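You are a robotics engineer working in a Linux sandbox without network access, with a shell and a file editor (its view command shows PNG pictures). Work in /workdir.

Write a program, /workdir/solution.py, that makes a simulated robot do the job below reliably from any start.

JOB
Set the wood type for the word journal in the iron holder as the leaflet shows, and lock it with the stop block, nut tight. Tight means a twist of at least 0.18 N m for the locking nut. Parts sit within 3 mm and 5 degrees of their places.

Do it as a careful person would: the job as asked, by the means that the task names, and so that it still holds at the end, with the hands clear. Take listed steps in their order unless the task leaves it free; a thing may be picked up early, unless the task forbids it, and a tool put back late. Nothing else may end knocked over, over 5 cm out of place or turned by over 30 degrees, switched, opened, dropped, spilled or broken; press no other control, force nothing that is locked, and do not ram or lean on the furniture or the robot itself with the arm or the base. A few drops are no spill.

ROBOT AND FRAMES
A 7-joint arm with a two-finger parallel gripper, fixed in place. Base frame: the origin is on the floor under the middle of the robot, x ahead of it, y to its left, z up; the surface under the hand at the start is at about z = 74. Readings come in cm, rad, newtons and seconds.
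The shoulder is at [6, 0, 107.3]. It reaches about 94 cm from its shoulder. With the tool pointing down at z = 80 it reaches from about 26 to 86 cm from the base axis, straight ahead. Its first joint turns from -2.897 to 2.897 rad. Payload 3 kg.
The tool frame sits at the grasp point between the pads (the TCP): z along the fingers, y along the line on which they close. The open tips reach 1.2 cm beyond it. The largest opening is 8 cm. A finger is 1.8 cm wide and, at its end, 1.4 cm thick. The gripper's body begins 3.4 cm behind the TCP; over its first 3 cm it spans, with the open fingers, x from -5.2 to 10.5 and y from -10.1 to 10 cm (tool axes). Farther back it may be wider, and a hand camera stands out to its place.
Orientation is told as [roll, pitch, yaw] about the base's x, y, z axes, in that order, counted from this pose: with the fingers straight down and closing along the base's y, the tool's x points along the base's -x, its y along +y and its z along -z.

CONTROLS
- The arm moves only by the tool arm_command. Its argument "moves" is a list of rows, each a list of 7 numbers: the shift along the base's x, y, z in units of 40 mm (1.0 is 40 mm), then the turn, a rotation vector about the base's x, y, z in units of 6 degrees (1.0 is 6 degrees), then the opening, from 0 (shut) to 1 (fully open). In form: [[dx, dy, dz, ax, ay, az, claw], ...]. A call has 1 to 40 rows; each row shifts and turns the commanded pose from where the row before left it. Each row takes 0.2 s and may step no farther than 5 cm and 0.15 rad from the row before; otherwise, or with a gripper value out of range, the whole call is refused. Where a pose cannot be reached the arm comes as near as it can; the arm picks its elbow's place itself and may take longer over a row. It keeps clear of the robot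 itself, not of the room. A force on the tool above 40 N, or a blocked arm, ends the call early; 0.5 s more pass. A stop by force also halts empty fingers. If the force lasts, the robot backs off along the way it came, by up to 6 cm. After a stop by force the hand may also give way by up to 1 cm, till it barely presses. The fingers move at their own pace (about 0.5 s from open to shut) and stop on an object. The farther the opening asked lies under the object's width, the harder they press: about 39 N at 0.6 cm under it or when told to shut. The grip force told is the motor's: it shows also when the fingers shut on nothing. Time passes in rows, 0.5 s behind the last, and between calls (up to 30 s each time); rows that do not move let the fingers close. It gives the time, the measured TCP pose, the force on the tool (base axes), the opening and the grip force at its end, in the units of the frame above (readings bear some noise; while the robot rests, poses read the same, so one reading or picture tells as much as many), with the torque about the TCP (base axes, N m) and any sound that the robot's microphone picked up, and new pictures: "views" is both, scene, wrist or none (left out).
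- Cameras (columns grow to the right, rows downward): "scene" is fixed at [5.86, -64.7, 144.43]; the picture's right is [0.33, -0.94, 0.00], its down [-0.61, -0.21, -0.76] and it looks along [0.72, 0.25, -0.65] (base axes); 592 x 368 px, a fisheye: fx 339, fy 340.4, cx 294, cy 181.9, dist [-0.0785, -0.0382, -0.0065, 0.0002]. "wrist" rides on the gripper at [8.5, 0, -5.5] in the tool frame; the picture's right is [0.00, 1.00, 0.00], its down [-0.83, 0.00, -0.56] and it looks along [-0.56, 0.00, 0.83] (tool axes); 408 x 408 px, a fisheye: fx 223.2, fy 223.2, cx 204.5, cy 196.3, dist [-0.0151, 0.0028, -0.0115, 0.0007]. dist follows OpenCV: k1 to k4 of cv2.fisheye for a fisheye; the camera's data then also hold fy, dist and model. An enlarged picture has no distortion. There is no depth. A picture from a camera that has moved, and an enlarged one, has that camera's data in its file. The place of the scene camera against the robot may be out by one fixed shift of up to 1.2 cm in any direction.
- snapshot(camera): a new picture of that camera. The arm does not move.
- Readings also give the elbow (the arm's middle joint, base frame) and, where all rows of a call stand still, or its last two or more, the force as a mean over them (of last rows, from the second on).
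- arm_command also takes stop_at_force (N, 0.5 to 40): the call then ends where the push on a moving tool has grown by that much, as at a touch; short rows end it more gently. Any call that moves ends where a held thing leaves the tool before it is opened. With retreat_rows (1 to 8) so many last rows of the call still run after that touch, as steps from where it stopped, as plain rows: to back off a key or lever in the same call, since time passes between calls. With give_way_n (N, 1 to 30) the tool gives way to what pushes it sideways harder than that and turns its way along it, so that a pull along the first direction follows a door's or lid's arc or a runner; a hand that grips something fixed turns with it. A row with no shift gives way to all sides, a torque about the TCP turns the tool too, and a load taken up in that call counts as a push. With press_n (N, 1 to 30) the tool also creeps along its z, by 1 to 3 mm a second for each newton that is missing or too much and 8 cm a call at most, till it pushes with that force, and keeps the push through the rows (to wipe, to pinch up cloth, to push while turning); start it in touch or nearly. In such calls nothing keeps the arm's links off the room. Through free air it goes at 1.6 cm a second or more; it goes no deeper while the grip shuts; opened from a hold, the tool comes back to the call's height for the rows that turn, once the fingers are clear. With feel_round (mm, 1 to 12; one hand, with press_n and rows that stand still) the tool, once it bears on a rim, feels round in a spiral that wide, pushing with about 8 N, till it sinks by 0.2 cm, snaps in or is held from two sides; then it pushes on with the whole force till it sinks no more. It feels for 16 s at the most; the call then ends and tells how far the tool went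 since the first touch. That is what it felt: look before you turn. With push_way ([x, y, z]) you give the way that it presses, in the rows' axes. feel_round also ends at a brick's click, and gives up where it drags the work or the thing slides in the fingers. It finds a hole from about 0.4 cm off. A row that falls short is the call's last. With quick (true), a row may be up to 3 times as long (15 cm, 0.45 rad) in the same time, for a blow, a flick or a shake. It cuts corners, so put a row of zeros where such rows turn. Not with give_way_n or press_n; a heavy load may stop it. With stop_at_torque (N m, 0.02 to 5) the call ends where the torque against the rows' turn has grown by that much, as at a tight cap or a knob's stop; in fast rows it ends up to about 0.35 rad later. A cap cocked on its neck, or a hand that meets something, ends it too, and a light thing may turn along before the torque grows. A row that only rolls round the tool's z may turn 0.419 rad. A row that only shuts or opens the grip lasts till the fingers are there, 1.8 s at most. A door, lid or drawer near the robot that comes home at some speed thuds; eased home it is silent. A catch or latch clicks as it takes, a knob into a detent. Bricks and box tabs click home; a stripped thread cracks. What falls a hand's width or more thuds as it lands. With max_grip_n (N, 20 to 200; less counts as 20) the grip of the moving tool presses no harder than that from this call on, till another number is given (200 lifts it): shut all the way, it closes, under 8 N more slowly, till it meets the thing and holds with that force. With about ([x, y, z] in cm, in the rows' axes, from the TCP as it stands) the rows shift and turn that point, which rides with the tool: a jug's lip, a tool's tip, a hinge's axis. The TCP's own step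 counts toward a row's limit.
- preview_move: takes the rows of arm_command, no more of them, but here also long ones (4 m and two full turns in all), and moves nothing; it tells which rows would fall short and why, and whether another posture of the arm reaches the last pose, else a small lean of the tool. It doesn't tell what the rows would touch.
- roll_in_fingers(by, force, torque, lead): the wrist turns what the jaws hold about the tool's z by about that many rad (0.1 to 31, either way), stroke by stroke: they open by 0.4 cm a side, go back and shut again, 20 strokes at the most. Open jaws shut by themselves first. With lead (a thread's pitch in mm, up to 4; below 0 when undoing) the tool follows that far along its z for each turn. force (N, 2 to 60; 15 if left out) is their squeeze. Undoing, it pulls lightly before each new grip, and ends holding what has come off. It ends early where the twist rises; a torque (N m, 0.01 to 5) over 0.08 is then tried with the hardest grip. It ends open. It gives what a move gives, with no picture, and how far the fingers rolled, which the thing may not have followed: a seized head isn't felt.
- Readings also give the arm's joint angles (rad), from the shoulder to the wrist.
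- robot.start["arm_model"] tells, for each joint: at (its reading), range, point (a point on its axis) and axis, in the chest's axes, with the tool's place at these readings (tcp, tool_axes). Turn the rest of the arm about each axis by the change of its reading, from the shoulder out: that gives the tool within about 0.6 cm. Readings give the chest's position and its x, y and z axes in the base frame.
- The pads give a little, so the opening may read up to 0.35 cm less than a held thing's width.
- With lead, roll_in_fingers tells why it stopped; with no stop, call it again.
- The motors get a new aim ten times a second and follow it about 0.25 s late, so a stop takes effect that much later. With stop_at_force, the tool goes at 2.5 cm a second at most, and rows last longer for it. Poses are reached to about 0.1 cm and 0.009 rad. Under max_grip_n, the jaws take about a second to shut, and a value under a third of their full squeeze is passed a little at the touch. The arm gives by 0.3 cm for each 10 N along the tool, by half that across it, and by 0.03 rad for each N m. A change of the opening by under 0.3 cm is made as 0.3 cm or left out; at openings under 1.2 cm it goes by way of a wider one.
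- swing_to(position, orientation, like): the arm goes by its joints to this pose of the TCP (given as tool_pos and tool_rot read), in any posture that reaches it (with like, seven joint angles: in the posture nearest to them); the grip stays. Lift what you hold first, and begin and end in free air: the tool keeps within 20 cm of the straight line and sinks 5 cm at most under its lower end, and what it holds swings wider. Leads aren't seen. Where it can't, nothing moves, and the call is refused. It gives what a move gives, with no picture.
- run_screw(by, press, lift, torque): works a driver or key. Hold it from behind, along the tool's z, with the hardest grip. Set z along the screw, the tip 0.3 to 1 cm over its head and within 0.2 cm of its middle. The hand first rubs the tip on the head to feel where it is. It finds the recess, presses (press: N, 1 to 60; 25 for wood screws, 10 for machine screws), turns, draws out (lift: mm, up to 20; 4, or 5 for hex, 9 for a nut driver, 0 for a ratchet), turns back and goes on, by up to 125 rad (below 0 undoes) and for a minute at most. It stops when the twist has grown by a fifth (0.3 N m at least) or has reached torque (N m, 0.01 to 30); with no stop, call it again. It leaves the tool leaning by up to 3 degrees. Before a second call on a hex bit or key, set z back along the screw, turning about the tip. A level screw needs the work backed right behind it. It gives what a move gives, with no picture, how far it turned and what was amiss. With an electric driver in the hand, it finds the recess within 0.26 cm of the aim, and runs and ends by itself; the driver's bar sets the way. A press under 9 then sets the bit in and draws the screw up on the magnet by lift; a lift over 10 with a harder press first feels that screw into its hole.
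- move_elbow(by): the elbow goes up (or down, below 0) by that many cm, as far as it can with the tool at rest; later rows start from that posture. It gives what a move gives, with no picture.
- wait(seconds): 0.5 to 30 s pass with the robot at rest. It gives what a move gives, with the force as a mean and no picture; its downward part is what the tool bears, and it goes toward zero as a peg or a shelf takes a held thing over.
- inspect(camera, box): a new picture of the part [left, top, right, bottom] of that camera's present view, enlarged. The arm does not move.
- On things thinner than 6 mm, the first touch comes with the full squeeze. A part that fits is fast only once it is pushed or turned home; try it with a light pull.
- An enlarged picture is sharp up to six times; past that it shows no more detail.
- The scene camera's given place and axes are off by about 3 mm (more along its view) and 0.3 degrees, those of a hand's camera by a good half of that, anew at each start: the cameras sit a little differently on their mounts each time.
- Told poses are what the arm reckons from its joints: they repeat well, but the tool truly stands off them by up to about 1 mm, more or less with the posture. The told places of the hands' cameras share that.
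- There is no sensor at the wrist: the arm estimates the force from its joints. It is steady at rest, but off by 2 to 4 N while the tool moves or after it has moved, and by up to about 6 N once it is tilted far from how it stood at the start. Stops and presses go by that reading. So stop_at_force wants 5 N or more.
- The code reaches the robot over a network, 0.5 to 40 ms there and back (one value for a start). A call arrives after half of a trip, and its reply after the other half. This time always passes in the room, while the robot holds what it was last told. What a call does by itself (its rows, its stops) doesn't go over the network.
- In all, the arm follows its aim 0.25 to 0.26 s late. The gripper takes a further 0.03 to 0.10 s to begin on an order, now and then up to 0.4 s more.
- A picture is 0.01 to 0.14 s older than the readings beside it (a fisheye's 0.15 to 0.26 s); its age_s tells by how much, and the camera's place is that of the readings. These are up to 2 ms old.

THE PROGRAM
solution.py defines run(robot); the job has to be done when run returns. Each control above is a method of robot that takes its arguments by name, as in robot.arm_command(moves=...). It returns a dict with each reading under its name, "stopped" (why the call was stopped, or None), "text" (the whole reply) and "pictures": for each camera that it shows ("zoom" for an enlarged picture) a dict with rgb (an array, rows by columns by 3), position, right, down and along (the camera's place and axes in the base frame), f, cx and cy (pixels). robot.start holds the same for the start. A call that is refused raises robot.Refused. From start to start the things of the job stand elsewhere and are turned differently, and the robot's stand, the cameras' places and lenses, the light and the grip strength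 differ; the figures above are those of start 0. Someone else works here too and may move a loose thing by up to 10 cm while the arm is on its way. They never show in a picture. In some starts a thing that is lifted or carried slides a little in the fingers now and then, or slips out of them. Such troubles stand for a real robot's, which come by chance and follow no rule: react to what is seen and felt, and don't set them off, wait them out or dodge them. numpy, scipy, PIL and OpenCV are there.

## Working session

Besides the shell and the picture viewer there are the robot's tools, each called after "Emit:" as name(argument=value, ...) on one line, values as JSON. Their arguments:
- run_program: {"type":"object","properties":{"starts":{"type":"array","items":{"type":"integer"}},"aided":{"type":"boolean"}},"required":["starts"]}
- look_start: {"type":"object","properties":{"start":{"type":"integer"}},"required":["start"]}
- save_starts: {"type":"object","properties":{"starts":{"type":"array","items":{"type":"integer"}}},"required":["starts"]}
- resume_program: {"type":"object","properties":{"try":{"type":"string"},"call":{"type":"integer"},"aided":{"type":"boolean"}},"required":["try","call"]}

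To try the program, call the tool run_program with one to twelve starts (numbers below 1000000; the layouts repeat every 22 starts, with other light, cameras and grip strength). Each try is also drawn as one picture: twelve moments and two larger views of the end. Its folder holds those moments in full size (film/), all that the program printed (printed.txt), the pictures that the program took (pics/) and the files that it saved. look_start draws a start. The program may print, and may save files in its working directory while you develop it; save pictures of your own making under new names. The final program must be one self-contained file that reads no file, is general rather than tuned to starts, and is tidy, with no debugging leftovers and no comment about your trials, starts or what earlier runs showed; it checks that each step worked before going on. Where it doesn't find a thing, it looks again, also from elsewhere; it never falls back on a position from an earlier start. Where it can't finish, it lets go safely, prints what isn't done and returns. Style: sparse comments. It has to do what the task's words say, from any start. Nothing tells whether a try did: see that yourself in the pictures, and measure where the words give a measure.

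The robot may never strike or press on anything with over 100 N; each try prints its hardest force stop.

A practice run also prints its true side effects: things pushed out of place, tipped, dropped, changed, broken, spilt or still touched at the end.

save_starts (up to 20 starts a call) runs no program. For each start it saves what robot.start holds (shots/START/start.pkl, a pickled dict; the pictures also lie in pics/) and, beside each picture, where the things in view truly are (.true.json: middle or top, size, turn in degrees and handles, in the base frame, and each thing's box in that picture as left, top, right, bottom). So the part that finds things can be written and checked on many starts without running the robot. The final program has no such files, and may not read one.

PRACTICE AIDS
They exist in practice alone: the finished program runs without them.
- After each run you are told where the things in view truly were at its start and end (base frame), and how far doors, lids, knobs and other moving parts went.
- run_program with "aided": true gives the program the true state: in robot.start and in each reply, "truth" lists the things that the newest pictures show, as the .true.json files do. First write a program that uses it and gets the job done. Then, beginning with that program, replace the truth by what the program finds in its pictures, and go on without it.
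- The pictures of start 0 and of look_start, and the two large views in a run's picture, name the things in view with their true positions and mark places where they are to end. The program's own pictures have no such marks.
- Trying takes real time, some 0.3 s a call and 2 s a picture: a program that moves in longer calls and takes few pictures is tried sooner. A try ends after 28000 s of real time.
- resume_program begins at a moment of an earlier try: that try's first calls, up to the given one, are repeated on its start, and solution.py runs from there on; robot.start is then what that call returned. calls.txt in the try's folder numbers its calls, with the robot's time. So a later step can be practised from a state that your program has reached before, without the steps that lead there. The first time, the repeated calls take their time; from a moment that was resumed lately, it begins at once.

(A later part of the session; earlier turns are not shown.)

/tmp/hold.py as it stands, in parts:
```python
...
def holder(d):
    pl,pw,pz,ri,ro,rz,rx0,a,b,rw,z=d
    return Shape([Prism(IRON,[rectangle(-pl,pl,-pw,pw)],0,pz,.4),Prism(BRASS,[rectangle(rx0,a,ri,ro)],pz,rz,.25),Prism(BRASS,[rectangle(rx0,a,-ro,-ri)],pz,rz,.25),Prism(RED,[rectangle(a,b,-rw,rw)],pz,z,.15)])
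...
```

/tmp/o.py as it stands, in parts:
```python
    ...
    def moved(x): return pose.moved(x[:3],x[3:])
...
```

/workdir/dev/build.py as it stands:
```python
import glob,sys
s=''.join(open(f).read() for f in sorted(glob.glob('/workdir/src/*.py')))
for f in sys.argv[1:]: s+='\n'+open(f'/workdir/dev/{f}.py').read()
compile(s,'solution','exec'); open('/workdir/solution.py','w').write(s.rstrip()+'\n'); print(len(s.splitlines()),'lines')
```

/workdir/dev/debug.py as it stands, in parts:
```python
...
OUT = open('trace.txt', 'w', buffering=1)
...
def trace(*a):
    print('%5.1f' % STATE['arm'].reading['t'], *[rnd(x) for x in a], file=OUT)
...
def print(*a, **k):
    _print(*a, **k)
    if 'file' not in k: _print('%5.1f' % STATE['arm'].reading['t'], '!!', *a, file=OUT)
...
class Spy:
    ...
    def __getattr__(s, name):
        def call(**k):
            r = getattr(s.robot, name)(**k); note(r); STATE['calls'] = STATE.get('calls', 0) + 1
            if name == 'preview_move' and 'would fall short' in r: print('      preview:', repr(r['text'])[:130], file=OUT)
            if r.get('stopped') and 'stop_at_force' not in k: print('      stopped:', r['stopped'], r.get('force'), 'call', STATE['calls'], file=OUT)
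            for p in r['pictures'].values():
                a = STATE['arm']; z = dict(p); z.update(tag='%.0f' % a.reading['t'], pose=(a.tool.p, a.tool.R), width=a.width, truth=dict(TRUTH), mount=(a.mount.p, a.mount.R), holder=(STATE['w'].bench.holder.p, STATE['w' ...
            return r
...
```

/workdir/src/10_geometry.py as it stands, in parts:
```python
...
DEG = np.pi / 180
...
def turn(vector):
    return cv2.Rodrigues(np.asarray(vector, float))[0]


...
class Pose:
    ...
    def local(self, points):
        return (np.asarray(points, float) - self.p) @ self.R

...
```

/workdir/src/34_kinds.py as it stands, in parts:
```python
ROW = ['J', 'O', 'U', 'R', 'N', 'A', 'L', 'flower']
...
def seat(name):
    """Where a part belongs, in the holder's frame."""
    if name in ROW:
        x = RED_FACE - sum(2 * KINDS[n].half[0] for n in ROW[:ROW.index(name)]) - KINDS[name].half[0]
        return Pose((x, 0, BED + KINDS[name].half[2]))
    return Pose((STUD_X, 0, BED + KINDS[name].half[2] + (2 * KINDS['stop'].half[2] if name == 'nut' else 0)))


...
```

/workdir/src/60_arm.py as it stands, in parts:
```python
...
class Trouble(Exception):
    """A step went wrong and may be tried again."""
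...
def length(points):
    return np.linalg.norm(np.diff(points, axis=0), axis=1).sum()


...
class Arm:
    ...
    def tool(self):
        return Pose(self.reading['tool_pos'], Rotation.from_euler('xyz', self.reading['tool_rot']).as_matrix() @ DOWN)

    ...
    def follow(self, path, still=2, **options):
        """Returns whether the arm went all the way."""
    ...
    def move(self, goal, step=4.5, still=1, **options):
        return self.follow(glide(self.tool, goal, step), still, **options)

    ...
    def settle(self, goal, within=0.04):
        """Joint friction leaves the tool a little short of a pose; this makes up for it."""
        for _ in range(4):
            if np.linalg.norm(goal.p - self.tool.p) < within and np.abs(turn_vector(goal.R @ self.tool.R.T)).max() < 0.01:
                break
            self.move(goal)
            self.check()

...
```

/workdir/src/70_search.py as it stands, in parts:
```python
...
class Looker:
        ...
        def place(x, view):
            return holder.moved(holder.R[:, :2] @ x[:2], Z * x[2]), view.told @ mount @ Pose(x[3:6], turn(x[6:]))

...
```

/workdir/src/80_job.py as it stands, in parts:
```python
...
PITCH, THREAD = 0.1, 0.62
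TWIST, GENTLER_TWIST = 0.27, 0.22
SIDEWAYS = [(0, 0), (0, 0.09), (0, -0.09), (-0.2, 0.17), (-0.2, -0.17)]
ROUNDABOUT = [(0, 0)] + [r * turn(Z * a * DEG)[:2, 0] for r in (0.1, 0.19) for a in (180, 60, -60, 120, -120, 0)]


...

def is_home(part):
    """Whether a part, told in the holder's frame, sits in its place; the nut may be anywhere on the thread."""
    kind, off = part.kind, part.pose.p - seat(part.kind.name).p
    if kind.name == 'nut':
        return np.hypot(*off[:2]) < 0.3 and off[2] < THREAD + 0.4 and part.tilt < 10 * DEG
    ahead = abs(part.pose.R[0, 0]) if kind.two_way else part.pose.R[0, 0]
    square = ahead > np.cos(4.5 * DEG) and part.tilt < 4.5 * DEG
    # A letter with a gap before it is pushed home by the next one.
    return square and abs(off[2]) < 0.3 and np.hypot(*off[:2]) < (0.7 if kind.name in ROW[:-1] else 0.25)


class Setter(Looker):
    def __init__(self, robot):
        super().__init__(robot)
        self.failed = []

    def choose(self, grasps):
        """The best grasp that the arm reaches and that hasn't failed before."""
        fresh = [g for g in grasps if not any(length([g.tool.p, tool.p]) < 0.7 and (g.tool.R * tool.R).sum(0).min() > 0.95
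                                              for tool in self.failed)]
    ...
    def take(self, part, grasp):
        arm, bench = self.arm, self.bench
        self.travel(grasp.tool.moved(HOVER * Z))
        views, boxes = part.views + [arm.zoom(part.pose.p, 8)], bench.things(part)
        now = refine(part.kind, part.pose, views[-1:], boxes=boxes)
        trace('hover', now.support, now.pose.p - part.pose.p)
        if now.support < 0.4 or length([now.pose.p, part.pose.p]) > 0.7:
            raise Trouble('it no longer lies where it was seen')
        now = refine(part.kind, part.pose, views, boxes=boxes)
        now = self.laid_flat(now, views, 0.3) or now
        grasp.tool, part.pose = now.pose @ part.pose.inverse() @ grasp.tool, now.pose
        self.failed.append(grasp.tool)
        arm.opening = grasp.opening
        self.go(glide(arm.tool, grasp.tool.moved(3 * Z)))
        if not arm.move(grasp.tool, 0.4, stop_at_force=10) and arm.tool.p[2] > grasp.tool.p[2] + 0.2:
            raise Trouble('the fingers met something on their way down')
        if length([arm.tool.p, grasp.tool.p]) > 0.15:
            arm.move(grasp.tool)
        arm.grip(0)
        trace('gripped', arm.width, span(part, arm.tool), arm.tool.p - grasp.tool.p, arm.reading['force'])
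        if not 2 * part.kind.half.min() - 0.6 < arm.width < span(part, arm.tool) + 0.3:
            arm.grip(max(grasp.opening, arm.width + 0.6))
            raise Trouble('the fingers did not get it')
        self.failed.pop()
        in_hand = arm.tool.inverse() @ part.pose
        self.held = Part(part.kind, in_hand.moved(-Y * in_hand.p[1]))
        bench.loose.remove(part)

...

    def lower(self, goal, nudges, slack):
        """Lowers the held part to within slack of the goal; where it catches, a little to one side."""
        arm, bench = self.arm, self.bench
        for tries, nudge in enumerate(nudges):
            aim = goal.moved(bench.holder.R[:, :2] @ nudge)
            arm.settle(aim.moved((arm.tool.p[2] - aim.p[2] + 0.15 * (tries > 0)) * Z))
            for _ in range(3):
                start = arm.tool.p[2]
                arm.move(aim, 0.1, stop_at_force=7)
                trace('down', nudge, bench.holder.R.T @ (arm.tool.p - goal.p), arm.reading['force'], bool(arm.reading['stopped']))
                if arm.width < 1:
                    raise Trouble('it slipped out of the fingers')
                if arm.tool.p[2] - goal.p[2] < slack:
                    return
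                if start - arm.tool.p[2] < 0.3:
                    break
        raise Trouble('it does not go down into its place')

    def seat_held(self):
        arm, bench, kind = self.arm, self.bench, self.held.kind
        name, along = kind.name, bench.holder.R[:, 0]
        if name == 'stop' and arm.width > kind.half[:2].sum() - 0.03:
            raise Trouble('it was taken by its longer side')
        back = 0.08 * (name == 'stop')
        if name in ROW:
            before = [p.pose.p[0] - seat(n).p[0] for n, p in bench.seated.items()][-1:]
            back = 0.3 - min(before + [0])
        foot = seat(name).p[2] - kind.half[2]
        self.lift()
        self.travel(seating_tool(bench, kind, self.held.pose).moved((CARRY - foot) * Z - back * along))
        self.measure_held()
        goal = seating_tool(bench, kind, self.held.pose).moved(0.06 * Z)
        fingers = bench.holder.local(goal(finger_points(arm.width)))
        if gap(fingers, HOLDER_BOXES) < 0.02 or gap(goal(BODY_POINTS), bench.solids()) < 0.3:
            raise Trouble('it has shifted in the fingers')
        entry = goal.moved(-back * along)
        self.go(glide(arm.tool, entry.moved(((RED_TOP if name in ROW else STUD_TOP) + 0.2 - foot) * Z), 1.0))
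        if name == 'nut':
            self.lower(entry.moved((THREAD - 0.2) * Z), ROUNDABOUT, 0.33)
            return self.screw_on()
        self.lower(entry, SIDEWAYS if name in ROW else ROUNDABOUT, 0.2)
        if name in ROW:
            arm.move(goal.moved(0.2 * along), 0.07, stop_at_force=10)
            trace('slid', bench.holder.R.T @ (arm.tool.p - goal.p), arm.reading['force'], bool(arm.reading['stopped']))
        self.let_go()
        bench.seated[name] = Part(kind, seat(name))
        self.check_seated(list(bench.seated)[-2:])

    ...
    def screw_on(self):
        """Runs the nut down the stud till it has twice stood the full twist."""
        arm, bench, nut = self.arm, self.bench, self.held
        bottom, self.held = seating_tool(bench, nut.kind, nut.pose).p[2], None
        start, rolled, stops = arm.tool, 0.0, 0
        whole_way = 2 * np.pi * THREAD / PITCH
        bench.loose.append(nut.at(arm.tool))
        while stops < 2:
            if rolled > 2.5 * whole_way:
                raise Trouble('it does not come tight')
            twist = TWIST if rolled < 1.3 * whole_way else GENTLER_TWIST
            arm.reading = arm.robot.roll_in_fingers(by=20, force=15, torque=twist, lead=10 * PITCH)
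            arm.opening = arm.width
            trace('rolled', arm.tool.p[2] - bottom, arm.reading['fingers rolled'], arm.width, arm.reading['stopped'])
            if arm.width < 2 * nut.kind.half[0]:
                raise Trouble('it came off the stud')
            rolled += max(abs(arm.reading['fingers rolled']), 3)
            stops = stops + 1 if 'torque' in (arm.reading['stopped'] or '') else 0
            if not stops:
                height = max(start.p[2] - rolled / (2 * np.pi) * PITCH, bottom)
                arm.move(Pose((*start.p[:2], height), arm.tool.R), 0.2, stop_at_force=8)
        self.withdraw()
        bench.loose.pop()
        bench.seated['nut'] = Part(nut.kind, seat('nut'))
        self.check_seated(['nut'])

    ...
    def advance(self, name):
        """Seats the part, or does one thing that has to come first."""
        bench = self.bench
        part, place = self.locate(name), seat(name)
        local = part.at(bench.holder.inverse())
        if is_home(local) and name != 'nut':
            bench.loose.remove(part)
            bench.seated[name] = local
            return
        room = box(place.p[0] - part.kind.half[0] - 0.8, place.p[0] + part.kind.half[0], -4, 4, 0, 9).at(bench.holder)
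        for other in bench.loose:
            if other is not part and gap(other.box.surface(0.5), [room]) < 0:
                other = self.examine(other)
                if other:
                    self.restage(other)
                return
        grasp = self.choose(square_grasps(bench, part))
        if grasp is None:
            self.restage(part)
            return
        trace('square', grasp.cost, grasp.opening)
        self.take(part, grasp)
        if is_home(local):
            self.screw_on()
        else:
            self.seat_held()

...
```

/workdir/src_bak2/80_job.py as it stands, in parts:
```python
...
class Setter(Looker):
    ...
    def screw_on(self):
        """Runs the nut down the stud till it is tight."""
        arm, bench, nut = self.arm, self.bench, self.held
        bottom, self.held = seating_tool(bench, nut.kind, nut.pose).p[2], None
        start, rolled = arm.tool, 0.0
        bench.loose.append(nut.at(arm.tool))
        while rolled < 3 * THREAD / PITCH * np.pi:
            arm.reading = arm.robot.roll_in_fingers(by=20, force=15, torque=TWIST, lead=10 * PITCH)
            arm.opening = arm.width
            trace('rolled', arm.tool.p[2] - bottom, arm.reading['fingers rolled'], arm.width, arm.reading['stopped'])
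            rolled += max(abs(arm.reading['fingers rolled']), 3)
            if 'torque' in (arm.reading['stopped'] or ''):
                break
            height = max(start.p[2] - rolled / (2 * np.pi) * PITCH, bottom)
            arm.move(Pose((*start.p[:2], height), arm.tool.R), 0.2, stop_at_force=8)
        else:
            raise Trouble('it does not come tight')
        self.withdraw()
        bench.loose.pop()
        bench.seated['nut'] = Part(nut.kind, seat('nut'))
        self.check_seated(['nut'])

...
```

```bash
cd /workdir && cat dev/twist.py; ls runs/018_start9 runs/019_start6; cat runs/018_start9/printed.txt | cut -c1-250 | tail -40; tail -15 runs/019_start6/calls.txt | cut -c1-250; grep -nE "seated (flower|stop|nut)|in hand|holder" runs/019_start13/trace.txt | tail -32 | cut -c1-140
```

```text
def run(robot):
    robot.start['pictures'] = robot.snapshot(camera='wrist')['pictures']; arm = Arm(robot); arm.opening = arm.width
    out = open('trace.txt', 'w', buffering=1); home = arm.tool
    def show(tag):
        r = arm.reading; t = robot.snapshot(camera='wrist')['truth']; t = t['things'] if isinstance(t, dict) else t
        n = [x for x in t if 'nut' in x['name']]
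        print(tag, r['t'], round(r['tool_rot'][2] / DEG, 1), 'z', r['tool_pos'][2], 'M', r['moment'][2], n and (n[0]['yaw'], n[0]['centre'][2]), r.get('fingers rolled'), r.get('strokes'), r['stopped'], r['text'].split('strokes')[-1][:0], [k for k in r if 'soun' in k], file=out)
    for i, T in enumerate((0.07, 0.12, 0.18, 0.24, 0.3, 0.3, 0.3, 0.3, 0.24, 0.34, 0.34, 0.34, 0.38, 0.42, 0.5)):
        arm.move(Pose(home.p, attitude(-0.5 + 0.13 * i))); 
        arm.grip(0); arm.move(arm.tool.moved(spin=Z * 0.9)); arm.grip(3.8); show('  undone')
        arm.reading = robot.roll_in_fingers(by=6, force=15, torque=T, lead=1.0); show('T %.2f' % T)
runs/018_start9:
calls.txt
film
film.png
pics
printed.txt
solution.py
trace.txt

runs/019_start6:
calls.txt
film
film.png
log.pkl
pics
printed.txt
solution.py
trace.txt
358 525.0 s arm_command
359 527.5 s arm_command
360 588.9 s roll_in_fingers
361 590.0 s arm_command
362 649.3 s roll_in_fingers
363 650.2 s arm_command
364 692.2 s roll_in_fingers
365 754.6 s roll_in_fingers
366 755.7 s arm_command
367 798.6 s roll_in_fingers
368 814.0 s roll_in_fingers
369 815.3 s arm_command
370 816.4 s arm_command
371 816.5 s inspect
372 818.0 s arm_command
3: 23.4 holder 0.56 [-0.13,-0.17] 0.16 [0.0,-0.05,-0.13] [-0.03,0.38,0.0]
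21: 76.0 in hand 0.86 [-0.01,-0.05,0.01] [-0.01,1.07,-0.0]
22: 76.0 holder 0.58 [0.02,0.01] -0.08
31:102.7 in hand 0.85 [0.07,-0.1,0.01] [0.01,-0.04,-0.01]
32:102.7 holder 0.62 [-0.01,0.02] -0.03
42:138.3 in hand 0.76 [0.13,-0.11,0.04] [0.04,0.73,-0.07]
43:138.3 holder 0.62 [0.0,-0.05] 0.51
61:192.7 holder 0.53 [-0.08,0.06] -0.32
72:234.3 in hand 0.84 [0.14,-0.08,0.06] [-0.03,0.77,-0.02]
73:234.3 holder 0.59 [0.0,-0.01] -0.28
83:263.2 in hand 0.73 [-0.1,-0.02,-0.06] [-0.04,1.14,0.01]
84:263.2 holder 0.84 [0.0,-0.05] -0.1
101:319.1 in hand 0.67 [-0.09,0.0,0.2] [-0.04,2.87,0.04]
102:319.1 holder 0.72 [0.01,-0.02] 0.01
112:350.3 in hand 0.66 [-0.18,-0.01,-0.01] [-0.04,0.75,0.03]
113:350.3 holder 0.81 [-0.0,0.04] -0.03
123:384.6 in hand 0.85 [0.06,-0.1,0.01] [-0.08,-0.19,0.04]
124:384.6 holder 0.58 [-0.0,0.08] 0.01
128:400.0 seated flower 0.62 [0.09,-0.02,0.0] [-0.0,0.0,0.26]
144:455.2 holder 0.39 [-0.07,0.03] 0.03
152:456.7 seated flower 0.65 [0.01,-0.04,0.0] [0.0,0.0,0.25]
161:501.2 in hand 0.93 [-0.02,-0.07,0.14] [-0.06,-0.24,0.05]
162:501.2 holder 0.27 [0.0,0.09] 0.0
179:585.5 holder 0.49 [0.06,-0.06] -0.28
187:587.0 seated flower 0.55 [0.06,-0.12,0.0] [-0.0,0.0,-0.24]
194:611.0 in hand 0.92 [0.0,-0.08,0.08] [-0.03,-0.57,0.05]
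195:611.0 holder 0.46 [0.0,0.04] -0.03
197:626.5 seated flower 0.51 [0.08,-0.08,0.0] [-0.0,0.0,-0.11]
198:626.5 seated stop 0.86 [0.11,-0.06,-0.0] [-0.0,0.0,-0.41]
219:711.1 in hand 0.89 [0.1,-0.11,0.07] [-0.0,-0.0,0.0]
220:711.1 holder 0.4 [0.0,0.01] -0.01
228:880.2 seated nut 0.84 [0.05,-0.04,-0.0] [-0.0,-0.0,0.08]
```

```bash
cd /workdir && awk '$2>495 && $2<512 || $3>495 && $3<512' runs/019_start13/calls.txt | cut -c1-200 | head -30; head -3 runs/019_start13/calls.txt | cut -c1-200
```

```text
419 495.7 s arm_command
420 496.8 s arm_command
421 498.9 s arm_command
422 501.2 s arm_command
423 501.2 s inspect
424 501.3 s inspect
425 502.4 s arm_command
426 507.1 s arm_command
427 508.5 s arm_command
428 509.4 s arm_command
429 511.1 s arm_command
1 1.6 s arm_command
2 1.6 s snapshot
3 1.8 s preview_move
```

```bash
cd /workdir && cat > dev/feel.py <<'EOF'
def run(robot):
    r = robot.start; print(r['tool_pos'], r['force'], r['gripper_width'], r['t'])
    z0 = r['tool_pos'][2]
    for i in range(2):
        r = robot.arm_command(moves=[[0.0] * 7] * 3, press_n=10, feel_round=2)
        print(r['text'][:900]); print({k: v for k, v in r.items() if k not in ('text', 'pictures')})
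        print('sank', z0 - r['tool_pos'][2])
        if z0 - r['tool_pos'][2] > 1.4: break
EOF
python3 dev/build.py feel
```

```text
1708 lines
```

Emit:
resume_program(try="runs/019_start13", call=427)

```text
start 13: the program ran to its end; ended at 514 s after 1 calls; force stops 0; side effects: ty stop is still touched; picture: runs/020_start13/film.png
truly, at the start (base frame, cm): letter j block middle [62.3, -11.6, 76.1], turned -54.0 degrees; letter o block middle [57.8, 44.2, 76.1], turned 123.0 degrees; letter u block middle [69.0, -20.9, 75.2], turned 125.0 degrees; letter r block middle [73.1, 44.2, 76.1], turned -157.0 degrees; letter n block middle [74.3, 1.5, 76.1], turned 50.0 degrees; letter a block middle [60.8, 53.0, 75.7], turned 35.0 degrees; letter l block middle [72.9, 34.7, 76.1], turned 52.0 degrees; flower block middle [53.1, -11.6, 76.1], turned 69.0 degrees; stop block middle [78.4, 25.8, 75.4], turned 176.0 degrees; locking nut middle [78.1, 18.1, 75.2], turned 85.0 degrees; iron type holder middle [62.5, 18.5, 77.0], turned -90.0 degrees; blue project board middle [64.5, 18.5, 74.4], turned -90.0 degrees; letter e block middle [63.5, -1.5, 76.1], turned -90.0 degrees; letter t block middle [63.5, 38.5, 76.1], turned -90.0 degrees
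truly, at the end (base frame, cm): letter r block middle [62.5, 14.8, 77.3], turned -90.0 degrees; letter n block middle [62.5, 17.2, 77.3], turned -90.0 degrees; letter a block middle [62.5, 19.8, 77.3], turned -90.0 degrees; letter l block middle [62.5, 22.1, 77.3], turned -90.0 degrees; flower block middle [62.5, 24.4, 77.3], turned 90.0 degrees; stop block middle [62.5, 27.9, 77.1], turned -90.0 degrees; locking nut middle [78.1, 18.1, 75.2], turned 85.0 degrees; iron type holder middle [62.5, 18.5, 77.0], turned -90.0 degrees; blue project board middle [64.5, 18.5, 74.4], turned -90.0 degrees; letter t block middle [63.5, 38.5, 76.1], turned -90.0 degrees; type leaflet middle [91.5, 18.5, 87.3], turned -90.0 degrees; yellow t-shirt middle [59.3, 69.9, 77.2], its own corners (two of the hem, then the upper outer ends) [[51.4, 69.5, 74.1], [58.6, 70.3, 74.1], [64.2, 60.1, 74.1], [53.8, 77.6, 74.1]], the middle of its top edge [67.7, 67.7, 74.5], 20% lying open
[62.56, 27.8, 80.13] [-1.0, 0.1, 0.1] 3.38 508.5
t: 514.2
tool_pos: [62.47, 27.84, 78.34]
tool_rot: [0.002, -0.002, 1.578]
force: [0.0, 1.4, -0.6]
mean force: [-1.81, -0.33, 5.77]
moment: [-0.32, 0.1, -0.08]
gripper_width: 3.38
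grip_force: 25.7
joint angles: [0.803, 0.723, -0.353, 1.868, 0.407, 0.623, -1.381]
elbow: [26.59, 17.2, 125.9]
joints allow a turn about the tool's z of: [3.84, -3.142]
the tool went since the first touch: [-0.09, 0.04, -1.8]
chest position: [-0.0, 0.01, 107.29]
chest axes: [[1.0, 0.0, 0.0], [0.0, 1.0, 0.0], [0.0, 0.0, 1.0]]
stopped in row 3: it sank and bears again, or is held from two sides; the commanded pose is now the measured one
{'stopped': 'stopped in row 3: it sank and bears again, or is held from two sides; the commanded pose is now the measured one', 't': 514.2, 'tool_pos': [62.47, 27.84, 78.34], 'tool_rot': [0.002, -0.002, 1.578], 'force': [0.0, 1.4, -0.6], 'mean force': [-1.81, -0.33, 5.77], 'moment': [-0.32, 0.1, -0.08], 'gripper_width': 3.38, 'grip_force': 25.7, 'joint angles': [0.803, 0.723, -0.353, 1.868, 0.407, 0.623, -1.381], 'elbow': [26.59, 17.2, 125.9], "joints allow a turn about the tool's z of": [3.84, -3.142], 'the tool went since the first touch': [-0.09, 0.04, -1.8], 'chest position': [-0.0, 0.01, 107.29], 'chest axes': [[1.0, 0.0, 0.0], [0.0, 1.0, 0.0], [0.0, 0.0, 1.0]], 'stopped in row 3': 'it sank and bears again, or is held from two sides; the commanded pose is now the measured one'}
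sank 1.789999999999992
```

```bash
cd /workdir && cat runs/018_start9/trace.txt | cut -c1-140
```

```text
  undone 561.5 23.1 z 79.97 M 0.06 (-90.0, 78.8) None None None  []
T 0.07 573.7 2.9 z 79.97 M 0.04 (-111.0, 78.8) 0.209 2 the twist at the wrist rose to the torque asked for  []
  undone 580.1 30.2 z 79.91 M -0.04 (-59.0, 78.9) None None None  []
T 0.12 595.1 -50.1 z 79.91 M 0.06 (-118.0, 78.8) 1.239 3 the twist at the wrist rose to the torque asked for  []
  undone 601.9 38.0 z 79.94 M 0.05 (-73.0, 78.9) None None None  []
T 0.18 615.8 30.5 z 79.94 M 0.11 (-127.0, 78.8) 0.96 2 the twist at the wrist rose to the torque asked for  []
  undone 622.6 45.1 z 80.0 M 0.08 (-68.0, 78.9) None None None  []
T 0.24 650.4 -25.2 z 80.0 M 0.01 (-136.0, 78.8) 5.358 4 the twist at the wrist rose to the torque asked for  []
  undone 656.9 52.6 z 79.99 M 0.09 (-105.0, 78.8) None None None  []
T 0.30 669.2 23.1 z 79.99 M 0.06 (-134.0, 78.8) 0.384 2 the twist at the wrist rose to the torque asked for  []
  undone 675.4 60.1 z 79.95 M 0.06 (-97.0, 78.8) None None None  []
T 0.30 689.1 62.1 z 79.97 M 0.0 (-134.0, 78.8) 0.908 2 the twist at the wrist rose to the torque asked for  []
  undone 696.7 67.8 z 79.95 M 0.07 (-90.0, 78.8) None None None  []
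T 0.30 710.9 64.2 z 79.96 M 0.08 (-132.0, 78.8) 0.925 2 the twist at the wrist rose to the torque asked for  []
  undone 717.9 74.8 z 79.95 M 0.08 (-82.0, 78.9) None None None  []
T 0.30 732.2 63.7 z 79.99 M 0.1 (-132.0, 78.8) 1.082 2 the twist at the wrist rose to the torque asked for  []
  undone 739.0 82.5 z 79.97 M 0.12 (-75.0, 78.9) None None None  []
T 0.24 753.1 72.7 z 79.99 M 0.06 (-129.0, 78.8) 0.977 2 the twist at the wrist rose to the torque asked for  []
  undone 759.9 89.9 z 79.93 M 0.14 (-77.0, 78.9) None None None  []
T 0.34 779.6 -73.8 z 80.02 M 0.03 (-136.0, 78.8) 6.004 3 None  []
  undone 789.0 97.4 z 79.97 M 0.01 (-106.0, 78.8) None None None  []
T 0.34 813.2 -66.1 z 80.05 M 0.12 (-135.0, 78.8) 6.004 3 None  []
  undone 823.0 104.5 z 79.88 M 0.11 (-98.0, 78.8) None None None  []
T 0.34 845.8 -59.1 z 79.88 M 0.12 (-135.0, 78.8) 6.004 3 None  []
  undone 855.2 112.2 z 79.9 M -0.03 (-90.0, 78.8) None None None  []
T 0.38 875.3 -51.6 z 80.01 M 0.11 (-135.0, 78.8) 6.004 3 None  []
  undone 884.8 119.7 z 80.02 M 0.05 (-83.0, 78.9) None None None  []
T 0.42 905.5 -43.9 z 80.16 M 0.04 (-135.0, 78.8) 6.004 3 None  []
  undone 914.9 127.2 z 79.96 M 0.06 (-82.0, 78.9) None None None  []
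T 0.50 943.9 -30.2 z 80.01 M 0.15 (-142.0, 78.8) 5.76 4 the twist at the wrist rose to the torque asked for  []
```

```bash
cd /workdir && python3 - <<'EOF'
def sub(f,a,b,n=1):
    s=open(f).read(); assert s.count(a)==n,(f,a,s.count(a)); open(f,'w').write(s.replace(a,b))
J='src/80_job.py'
s=open(J).read()
a=s.index("    def lower(self"); b=s.index("    def seat_held(self):")
s=s[:a]+'''    def sink(self, goal):
        """Moves gently down to the goal; returns how far above it the tool ends."""
        arm = self.arm
        for _ in range(3):
            start = arm.tool.p[2]
            arm.move(goal, 0.1, stop_at_force=7)
            trace('down', self.bench.holder.R.T @ (arm.tool.p - goal.p), arm.reading['force'], bool(arm.reading['stopped']))
            if arm.width < 1:
                raise Trouble('it slipped out of the fingers')
            if arm.tool.p[2] < goal.p[2] + 0.2 or arm.tool.p[2] > start - 0.3:
                break
        return arm.tool.p[2] - goal.p[2]

    def lower_between_rails(self, goal):
        """Where the block catches, it is tried a little to one side."""
        for nudge in NUDGES:
            aim = goal.moved(self.bench.holder.R[:, :2] @ nudge)
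            self.arm.settle(aim.moved((self.arm.tool.p[2] - aim.p[2] + 0.15 * any(nudge)) * Z))
            if self.sink(aim) < 0.2:
                return
        raise Trouble('it does not go down between the rails')

    def lower_over_stud(self, goal, slack):
        """Where the part catches, the hand feels for the way."""
        arm = self.arm
        arm.settle(goal.moved((arm.tool.p[2] - goal.p[2]) * Z))
        self.sink(goal)
        for _ in range(4):
            if arm.tool.p[2] < goal.p[2] + slack:
                return
            arm.follow([], 3, press_n=8, feel_round=3)
            trace('felt', self.bench.holder.R.T @ (arm.tool.p - goal.p), arm.reading['stopped'])
        raise Trouble('it does not go down over the stud')

'''+s[b:]
open(J,'w').write(s)
sub(J,"""SIDEWAYS = [(0, 0), (0, 0.09), (0, -0.09), (-0.2, 0.17), (-0.2, -0.17)]
ROUNDABOUT = [(0, 0)] + [r * turn(Z * a * DEG)[:2, 0] for r in (0.1, 0.19) for a in (180, 60, -60, 120, -120, 0)]
""","""NUDGES = [(0, 0), (0, 0.09), (0, -0.09), (-0.2, 0.17), (-0.2, -0.17)]
""")
sub(J,"""            self.lower(entry.moved((THREAD - 0.2) * Z), ROUNDABOUT, 0.33)
            return self.screw_on()
        self.lower(entry, SIDEWAYS if name in ROW else ROUNDABOUT, 0.2)
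        if name in ROW:
            arm.move(""","""            self.lower_over_stud(entry.moved((THREAD - 0.2) * Z), 0.3)
            self.screw_on()
            return
        if name == 'stop':
            self.lower_over_stud(entry, 0.2)
        else:
            self.lower_between_rails(entry)
            arm.move(""")
sub(J,"back = 0.08 * (name == 'stop')","back = 0.06 * (name == 'stop')")
sub(J,"""            stops = stops + 1 if 'torque' in (arm.reading['stopped'] or '') else 0
            if not stops:
""","""            if 'torque' in (arm.reading['stopped'] or ''):
                stops += 1
            else:
""")
sub(J,"if rolled > 2.5 * whole_way:","if rolled > 3 * whole_way:")
s=open(J).read()
a=s.index("def is_home(part):"); b=s.index("class Setter(Looker):")
s=s[:a]+'''def is_home(part):
    """Whether a part, told in the holder's frame, sits in its place."""
    kind, off = part.kind, part.pose.p - seat(part.kind.name).p
    ahead = abs(part.pose.R[0, 0]) if kind.two_way else part.pose.R[0, 0]
    square = part.tilt < 4.5 * DEG and (kind.name == 'nut' or ahead > np.cos(4.5 * DEG))
    # A letter with a gap before it is pushed home by the next one.
    return square and abs(off[2]) < 0.3 and np.hypot(*off[:2]) < (0.7 if kind.name in ROW[:-1] else 0.25)


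'''+s[b:]
open(J,'w').write(s)
sub(J,"""        if is_home(local):
            self.screw_on()
""","""        if name == 'nut' and length([local.pose.p[:2], place.p[:2]]) < 0.5:
            self.screw_on()
""")
sub(J,"trace('gripped', arm.width,","trace('gripped', arm.width, arm.reading['grip_force'],")
sub('dev/debug.py',"            for p in r['pictures'].values():","            odd = {k: v for k, v in r.items() if any(w in k for w in ('sound', 'heard', 'micro', 'amiss'))}\n            if odd: print('      sound:', odd, file=OUT)\n            for p in r['pictures'].values():")
EOF
python3 dev/build.py debug; sed -n '/def seat_held/,/def find_seated/p' src/80_job.py
```

```text
1758 lines
    def seat_held(self):
        arm, bench, kind = self.arm, self.bench, self.held.kind
        name, along = kind.name, bench.holder.R[:, 0]
        if name == 'stop' and arm.width > kind.half[:2].sum() - 0.03:
            raise Trouble('it was taken by its longer side')
        back = 0.06 * (name == 'stop')
        if name in ROW:
            before = [p.pose.p[0] - seat(n).p[0] for n, p in bench.seated.items()][-1:]
            back = 0.3 - min(before + [0])
        foot = seat(name).p[2] - kind.half[2]
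        self.lift()
        self.travel(seating_tool(bench, kind, self.held.pose).moved((CARRY - foot) * Z - back * along))
        self.measure_held()
        goal = seating_tool(bench, kind, self.held.pose).moved(0.06 * Z)
        fingers = bench.holder.local(goal(finger_points(arm.width)))
        if gap(fingers, HOLDER_BOXES) < 0.02 or gap(goal(BODY_POINTS), bench.solids()) < 0.3:
            raise Trouble('it has shifted in the fingers')
        entry = goal.moved(-back * along)
        self.go(glide(arm.tool, entry.moved(((RED_TOP if name in ROW else STUD_TOP) + 0.2 - foot) * Z), 1.0))
        if name == 'nut':
            self.lower_over_stud(entry.moved((THREAD - 0.2) * Z), 0.3)
            self.screw_on()
            return
        if name == 'stop':
            self.lower_over_stud(entry, 0.2)
        else:
            self.lower_between_rails(entry)
            arm.move(goal.moved(0.2 * along), 0.07, stop_at_force=10)
            trace('slid', bench.holder.R.T @ (arm.tool.p - goal.p), arm.reading['force'], bool(arm.reading['stopped']))
        self.let_go()
        bench.seated[name] = Part(kind, seat(name))
        self.check_seated(list(bench.seated)[-2:])

    def find_seated(self, name):
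```

Emit:
run_program(starts=[44,45,46,47,48,51,52])

```text
start 44: the program ran to its end; ended at 915 s after 577 calls; force stops 0; side effects: none; picture: runs/021_start44/film.png
truly, at the start (base frame, cm): letter j block middle [72.1, 42.3, 76.1], turned 145.0 degrees; letter o block middle [23.7, 66.3, 76.1], turned -7.0 degrees; letter u block middle [79.1, 41.0, 75.2], turned 63.0 degrees; letter r block middle [34.2, 80.8, 76.1], turned -149.0 degrees; letter n block middle [65.8, 47.0, 76.1], turned -110.0 degrees; letter a block middle [23.3, 73.6, 76.1], turned 164.0 degrees; letter l block middle [55.6, 50.4, 76.1], turned 22.0 degrees; flower block middle [64.8, 23.8, 76.1], turned 45.0 degrees; stop block middle [62.2, 52.8, 75.9], turned -167.0 degrees; locking nut middle [41.4, 69.1, 75.6], turned -115.0 degrees; iron type holder middle [45.3, 50.2, 77.0], turned -45.0 degrees; blue project board middle [46.7, 51.6, 74.4], turned -45.0 degrees; letter e block middle [60.1, 36.8, 76.1], turned -45.0 degrees; letter t block middle [31.8, 65.1, 76.1], turned -45.0 degrees; type leaflet middle [61.8, 73.9, 87.3], turned -45.0 degrees
truly, at the end (base frame, cm): letter j block middle [52.4, 42.7, 77.3], turned -45.0 degrees; letter o block middle [51.0, 44.0, 77.3], turned -45.0 degrees; letter u block middle [49.3, 45.7, 77.3], turned -45.0 degrees; letter r block middle [47.6, 47.4, 77.3], turned -45.0 degrees; letter n block middle [45.9, 49.0, 77.3], turned -45.0 degrees; letter a block middle [44.0, 50.9, 77.3], turned -45.0 degrees; letter l block middle [42.4, 52.5, 77.3], turned -45.0 degrees; flower block middle [40.8, 54.1, 77.3], turned 135.0 degrees; stop block middle [38.4, 56.5, 77.1], turned -45.0 degrees;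 locking nut middle [38.4, 56.5, 78.8], turned 177.0 degrees; iron type holder middle [45.0, 49.9, 77.0], turned -45.0 degrees; letter t block middle [31.8, 65.0, 76.1], turned -45.0 degrees; blue project board middle [46.7, 51.6, 74.4], turned -45.0 degrees; type leaflet middle [61.8, 73.9, 87.3], turned -45.0 degrees
While setting the R block: stopped in row 4: the held thing left the tool; the commanded pose is now the measured one.
While setting the R block: stopped in row 8: the held thing left the tool; the commanded pose is now the measured one.
While setting the N block: it does not go down between the rails.
While setting the A block: it has shifted in the fingers.
While setting the A block: the fingers did not get it.
The type is set and locked.

start 45: the program ran to its end; ended at 704 s after 362 calls; force stops 0; side effects: none; picture: runs/021_start45/film.png
truly, at the start (base frame, cm): letter j block middle [80.3, -22.2, 75.2], turned 30.0 degrees; letter o block middle [60.8, 34.6, 76.1], turned 167.0 degrees; letter u block middle [63.3, -35.2, 75.2], turned 41.0 degrees; letter r block middle [78.3, 31.7, 75.2], turned -5.0 degrees; letter n block middle [78.1, -12.6, 75.7], turned 30.0 degrees; letter a block middle [54.8, 26.9, 76.1], turned 25.0 degrees; letter l block middle [78.4, -4.8, 75.2], turned 83.0 degrees; flower block middle [53.4, -17.0, 76.1], turned 10.0 degrees; stop block middle [75.9, 19.1, 75.9], turned 67.0 degrees; locking nut middle [69.0, 3.4, 75.6], turned -46.0 degrees; letter e block middle [63.5, -16.5, 76.1], turned -90.0 degrees; iron type holder middle [62.5, 3.5, 77.0], turned -90.0 degrees; brown muslin middle [56.0, -48.3, 76.6], its own corners [[53.9, -48.8, 74.1], [57.5, -56.0, 74.8],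 [53.3, -42.5, 79.5], [59.1, -36.4, 74.1]], 13% lying open
truly, at the end (base frame, cm): letter j block middle [62.4, -6.8, 77.3], turned -90.0 degrees; letter o block middle [62.4, -4.9, 77.3], turned 90.0 degrees; letter u block middle [62.5, -2.5, 77.3], turned -90.0 degrees; letter r block middle [62.4, -0.1, 77.3], turned -90.0 degrees; letter n block middle [62.5, 2.2, 77.3], turned -90.0 degrees; letter a block middle [62.5, 4.8, 77.3], turned -90.0 degrees; letter l block middle [62.5, 7.1, 77.3], turned -90.0 degrees; flower block middle [62.5, 9.5, 77.3], turned 90.0 degrees; stop block middle [62.5, 12.7, 77.1], turned 90.0 degrees; locking nut middle [62.5, 12.8, 78.8], turned -7.0 degrees; iron type holder middle [62.5, 3.5, 77.0], turned -90.0 degrees; letter t block middle [63.5, 23.5, 76.1], turned -90.0 degrees; blue project board middle [64.5, 3.5, 74.4], turned -90.0 degrees; type leaflet middle [91.5, 3.5, 87.3], turned -90.0 degrees; letter e block middle [63.5, -16.5, 76.1], turned -90.0 degrees
The type is set and locked.

start 46: the program ran to its end; ended at 713 s after 473 calls; force stops 0; side effects: none; picture: runs/021_start46/film.png
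truly, at the start (base frame, cm): letter j block middle [66.1, -22.8, 76.1], turned -172.0 degrees; letter o block middle [65.3, 28.0, 76.1], turned -54.0 degrees; letter u block middle [68.6, -28.1, 76.1], turned 94.0 degrees; letter r block middle [81.4, 30.7, 75.2], turned 73.0 degrees; letter n block middle [74.1, -5.1, 76.1], turned 69.0 degrees; letter a block middle [64.7, 34.4, 76.1], turned -98.0 degrees; letter l block middle [70.8, 14.6, 76.1], turned -58.0 degrees; flower block middle [58.3, -28.8, 76.1], turned -2.0 degrees; stop block middle [77.9, 7.6, 75.5], turned 93.0 degrees; locking nut middle [75.3, 1.4, 75.6], turned -91.0 degrees; letter t block middle [63.5, 23.5, 76.1], turned -90.0 degrees; yellow t-shirt middle [59.3, 54.9, 77.2], its own corners (two of the hem, then the upper outer ends) [[51.4, 54.5, 74.1], [58.6, 55.3, 74.1], [64.2, 45.1, 74.1], [53.8, 62.6, 74.1]], the middle of its top edge [67.7, 52.7, 74.5], 20% lying open
truly, at the end (base frame, cm): letter j block middle [62.5, -6.8, 77.3], turned -90.0 degrees; letter o block middle [62.4, -4.9, 77.3], turned -89.0 degrees; letter u block middle [62.4, -2.5, 77.3], turned -89.0 degrees; letter r block middle [62.4, -0.1, 77.3], turned -89.0 degrees; letter n block middle [62.4, 2.2, 77.3], turned -89.0 degrees; letter a block middle [62.4, 4.8, 77.3], turned -89.0 degrees; letter l block middle [62.4, 7.1, 77.3], turned -89.0 degrees; flower block middle [62.4, 9.5, 77.3], turned 90.0 degrees; stop block middle [62.3, 12.9, 77.1], turned 91.0 degrees; locking nut middle [62.4, 12.8, 78.8], turned -48.0 degrees; iron type holder middle [62.4, 3.5, 77.0], turned -90.0 degrees; letter t block middle [63.5, 23.5, 76.1], turned -90.0 degrees; blue project board middle [64.5, 3.5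, 74.4], turned -90.0 degrees; type leaflet middle [90.9, 1.6, 87.3], turned -90.0 degrees
While setting the J block: the fingers did not get it.
While setting the U block: stopped in row 8: the held thing left the tool; the commanded pose is now the measured one.
While setting the A block: stopped in row 6: the held thing left the tool; the commanded pose is now the measured one.
While setting the flower block: stopped in row 9: the held thing left the tool; the commanded pose is now the measured one.
The type is set and locked.

start 47: the program ran to its end; ended at 617 s after 370 calls; force stops 0; side effects: none; picture: runs/021_start47/film.png
truly, at the start (base frame, cm): letter j block middle [68.2, 43.6, 76.1], turned -72.0 degrees; letter o block middle [17.4, 69.7, 76.1], turned -121.0 degrees; letter u block middle [70.3, 26.5, 75.2], turned -52.0 degrees; letter r block middle [24.8, 82.2, 76.1], turned -51.0 degrees; letter n block middle [67.5, 50.3, 75.2], turned -122.0 degrees; letter a block middle [22.1, 62.9, 76.1], turned -60.0 degrees; letter l block middle [37.3, 69.1, 76.1], turned -93.0 degrees; flower block middle [60.1, 24.1, 75.8], turned 70.0 degrees; stop block middle [41.8, 76.0, 75.0], turned -48.0 degrees; locking nut middle [49.9, 63.8, 75.6], turned -78.0 degrees; letter e block middle [56.6, 40.3, 76.1], turned -45.0 degrees; iron type holder middle [41.7, 53.7, 77.0], turned -45.0 degrees; blue project board middle [43.1, 55.2, 74.4], turned -45.0 degrees
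truly, at the end (base frame, cm): letter j block middle [49.1, 46.4, 77.3], turned -45.0 degrees; letter o block middle [47.7, 47.8, 77.3], turned -45.0 degrees; letter u block middle [46.0, 49.5, 77.3], turned -45.0 degrees; letter r block middle [44.3, 51.1, 77.3], turned -45.0 degrees; letter n block middle [42.7, 52.8, 77.3], turned -45.0 degrees; letter a block middle [40.8, 54.7, 77.3], turned -45.0 degrees; letter l block middle [39.2, 56.3, 77.3], turned -45.0 degrees; flower block middle [37.5, 58.0, 77.3], turned 136.0 degrees; stop block middle [35.2, 60.3, 77.1], turned 135.0 degrees; locking nut middle [35.2, 60.3, 78.8], turned -46.0 degrees; iron type holder middle [41.8, 53.7, 77.0], turned -45.0 degrees; letter t block middle [28.3, 68.6, 76.1], turned -45.0 degrees; blue project board middle [43.2, 55.1, 74.4], turned -45.0 degrees; type leaflet middle [62.2, 74.2, 87.3], turned -45.0 degrees; letter e block middle [56.6, 40.3, 76.1], turned -45.0 degrees
While setting the O block: it has shifted in the fingers.
The type is set and locked.

start 48: the program ran to its end; ended at 635 s after 366 calls; force stops 0; side effects: none; picture: runs/021_start48/film.png
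truly, at the start (base frame, cm): letter j block middle [80.7, -0.8, 75.2], turned -94.0 degrees; letter o block middle [57.5, 61.1, 76.1], turned 54.0 degrees; letter u block middle [65.8, -9.5, 75.2], turned -18.0 degrees; letter r block middle [71.9, 60.1, 76.1], turned -103.0 degrees; letter n block middle [74.8, 10.5, 76.1], turned -173.0 degrees; letter a block middle [54.9, 55.4, 76.1], turned -166.0 degrees; letter l block middle [79.5, 26.9, 75.2], turned -175.0 degrees; flower block middle [56.9, -3.4, 76.1], turned -148.0 degrees; stop block middle [70.2, 39.5, 75.9], turned 98.0 degrees; locking nut middle [75.8, 21.8, 75.6], turned -90.0 degrees; letter e block middle [63.5, 8.5, 76.1], turned -90.0 degrees; iron type holder middle [62.5, 28.5, 77.0], turned -90.0 degrees; blue project board middle [64.5, 28.5, 74.4], turned -90.0 degrees; letter t block middle [63.5, 48.5, 76.1], turned -90.0 degrees; type leaflet middle [91.5, 28.5, 87.3], turned -90.0 degrees
truly, at the end (base frame, cm): letter j block middle [62.4, 18.2, 77.3], turned -90.0 degrees; letter o block middle [62.4, 20.1, 77.3], turned -90.0 degrees; letter u block middle [62.5, 22.5, 77.3], turned -90.0 degrees; letter r block middle [62.4, 24.9, 77.3], turned -90.0 degrees; letter n block middle [62.4, 27.2, 77.3], turned -90.0 degrees; letter a block middle [62.4, 29.8, 77.3], turned -90.0 degrees; letter l block middle [62.4, 32.1, 77.3], turned -90.0 degrees; flower block middle [62.4, 34.5, 77.3], turned -90.0 degrees; stop block middle [62.4, 37.8, 77.1], turned 90.0 degrees; locking nut middle [62.4, 37.8, 78.8], turned -53.0 degrees; iron type holder middle [62.5, 28.5, 77.0], turned -90.0 degrees; letter t block middle [63.5, 48.5, 76.1], turned -90.0 degrees; blue project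 board middle [64.5, 28.5, 74.4], turned -90.0 degrees; type leaflet middle [91.5, 28.5, 87.3], turned -90.0 degrees; letter e block middle [63.5, 8.5, 76.1], turned -90.0 degrees
The type is set and locked.

start 51: the program ran to its end; ended at 654 s after 333 calls; force stops 0; side effects: none; picture: runs/021_start51/film.png
truly, at the start (base frame, cm): letter j block middle [72.3, 26.2, 76.1], turned 58.0 degrees; letter o block middle [26.0, 64.6, 76.1], turned 116.0 degrees; letter u block middle [85.3, 31.4, 75.2], turned -87.0 degrees; letter r block middle [33.9, 71.9, 76.1], turned -102.0 degrees; letter n block middle [62.4, 44.6, 76.1], turned 97.0 degrees; letter a block middle [30.4, 55.9, 76.1], turned -70.0 degrees; letter l block middle [45.6, 63.3, 76.1], turned 114.0 degrees; flower block middle [65.3, 17.9, 76.1], turned 86.0 degrees; stop block middle [69.0, 46.9, 75.8], turned 109.0 degrees; locking nut middle [51.8, 57.8, 75.6], turned -61.0 degrees; letter t block middle [35.4, 61.5, 76.1], turned -45.0 degrees; iron type holder middle [48.8, 46.7, 77.0], turned -45.0 degrees
truly, at the end (base frame, cm): letter j block middle [56.1, 39.4, 77.3], turned -45.0 degrees; letter o block middle [54.7, 40.7, 77.3], turned 135.0 degrees; letter u block middle [53.0, 42.4, 77.3], turned -45.0 degrees; letter r block middle [51.3, 44.1, 77.3], turned -45.0 degrees; letter n block middle [49.7, 45.8, 77.3], turned -45.0 degrees; letter a block middle [47.8, 47.6, 77.3], turned -45.0 degrees; letter l block middle [46.2, 49.2, 77.3], turned -45.0 degrees; flower block middle [44.6, 50.9, 77.3], turned 135.0 degrees; stop block middle [42.2, 53.3, 77.1], turned -45.0 degrees; locking nut middle [42.2, 53.3, 78.8], turned -50.0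 degrees; iron type holder middle [48.8, 46.7, 77.0], turned -45.0 degrees; letter t block middle [35.4, 61.5, 76.1], turned -45.0 degrees; blue project board middle [50.2, 48.1, 74.4], turned -45.0 degrees; type leaflet middle [70.4, 65.1, 87.3], turned -43.0 degrees; letter e block middle [63.7, 33.2, 76.1], turned -45.0 degrees
The type is set and locked.

start 52: the program ran to its end; ended at 655 s after 395 calls; force stops 0; side effects: none; picture: runs/021_start52/film.png
truly, at the start (base frame, cm): letter j block middle [80.0, 2.3, 75.2], turned -111.0 degrees; letter o block middle [60.3, 66.3, 75.2], turned -19.0 degrees; letter u block middle [65.5, -8.4, 75.2], turned -81.0 degrees; letter r block middle [71.0, 60.2, 76.1], turned 47.0 degrees; letter n block middle [78.5, 11.2, 75.2], turned 155.0 degrees; letter a block middle [62.7, 53.2, 76.1], turned -42.0 degrees; letter l block middle [74.6, 33.9, 76.1], turned -1.0 degrees; flower block middle [56.9, -1.9, 76.1], turned -124.0 degrees; stop block middle [69.5, 40.1, 75.9], turned -126.0 degrees; locking nut middle [72.1, 17.9, 75.6], turned 13.0 degrees; letter t block middle [63.5, 48.5, 76.1], turned -90.0 degrees; iron type holder middle [62.5, 28.5, 77.0], turned -90.0 degrees; blue project board middle [64.5, 28.5, 74.4], turned -90.0 degrees
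truly, at the end (base frame, cm): letter j block middle [62.5, 18.2, 77.3], turned -90.0 degrees; letter o block middle [62.5, 20.1, 77.3], turned 90.0 degrees; letter u block middle [62.5, 22.5, 77.3], turned -90.0 degrees; letter r block middle [62.5, 24.8, 77.3], turned -90.0 degrees; letter n block middle [62.5, 27.2, 77.3], turned -90.0 degrees; letter a block middle [62.5, 29.8, 77.3], turned -90.0 degrees; letter l block middle [62.5, 32.1, 77.3], turned -90.0 degrees; flower block middle [62.4, 34.4, 77.3], turned -90.0 degrees; stop block middle [62.4, 37.7, 77.1], turned -90.0 degrees; locking nut middle [62.4, 37.8, 78.8], turned -2.0 degrees; iron type holder middle [62.5, 28.5, 77.0], turned -90.0 degrees; letter t block middle [63.5, 48.5, 76.1], turned -90.0 degrees; blue project board middle [64.5, 28.5, 74.4], turned -90.0 degrees; type leaflet middle [91.5, 28.5, 87.3], turned -90.0 degrees; letter e block middle [63.5, 8.5, 76.1], turned -90.0 degrees
While setting the flower block: stopped in row 8: the held thing left the tool; the commanded pose is now the measured one.
The type is set and locked.
```

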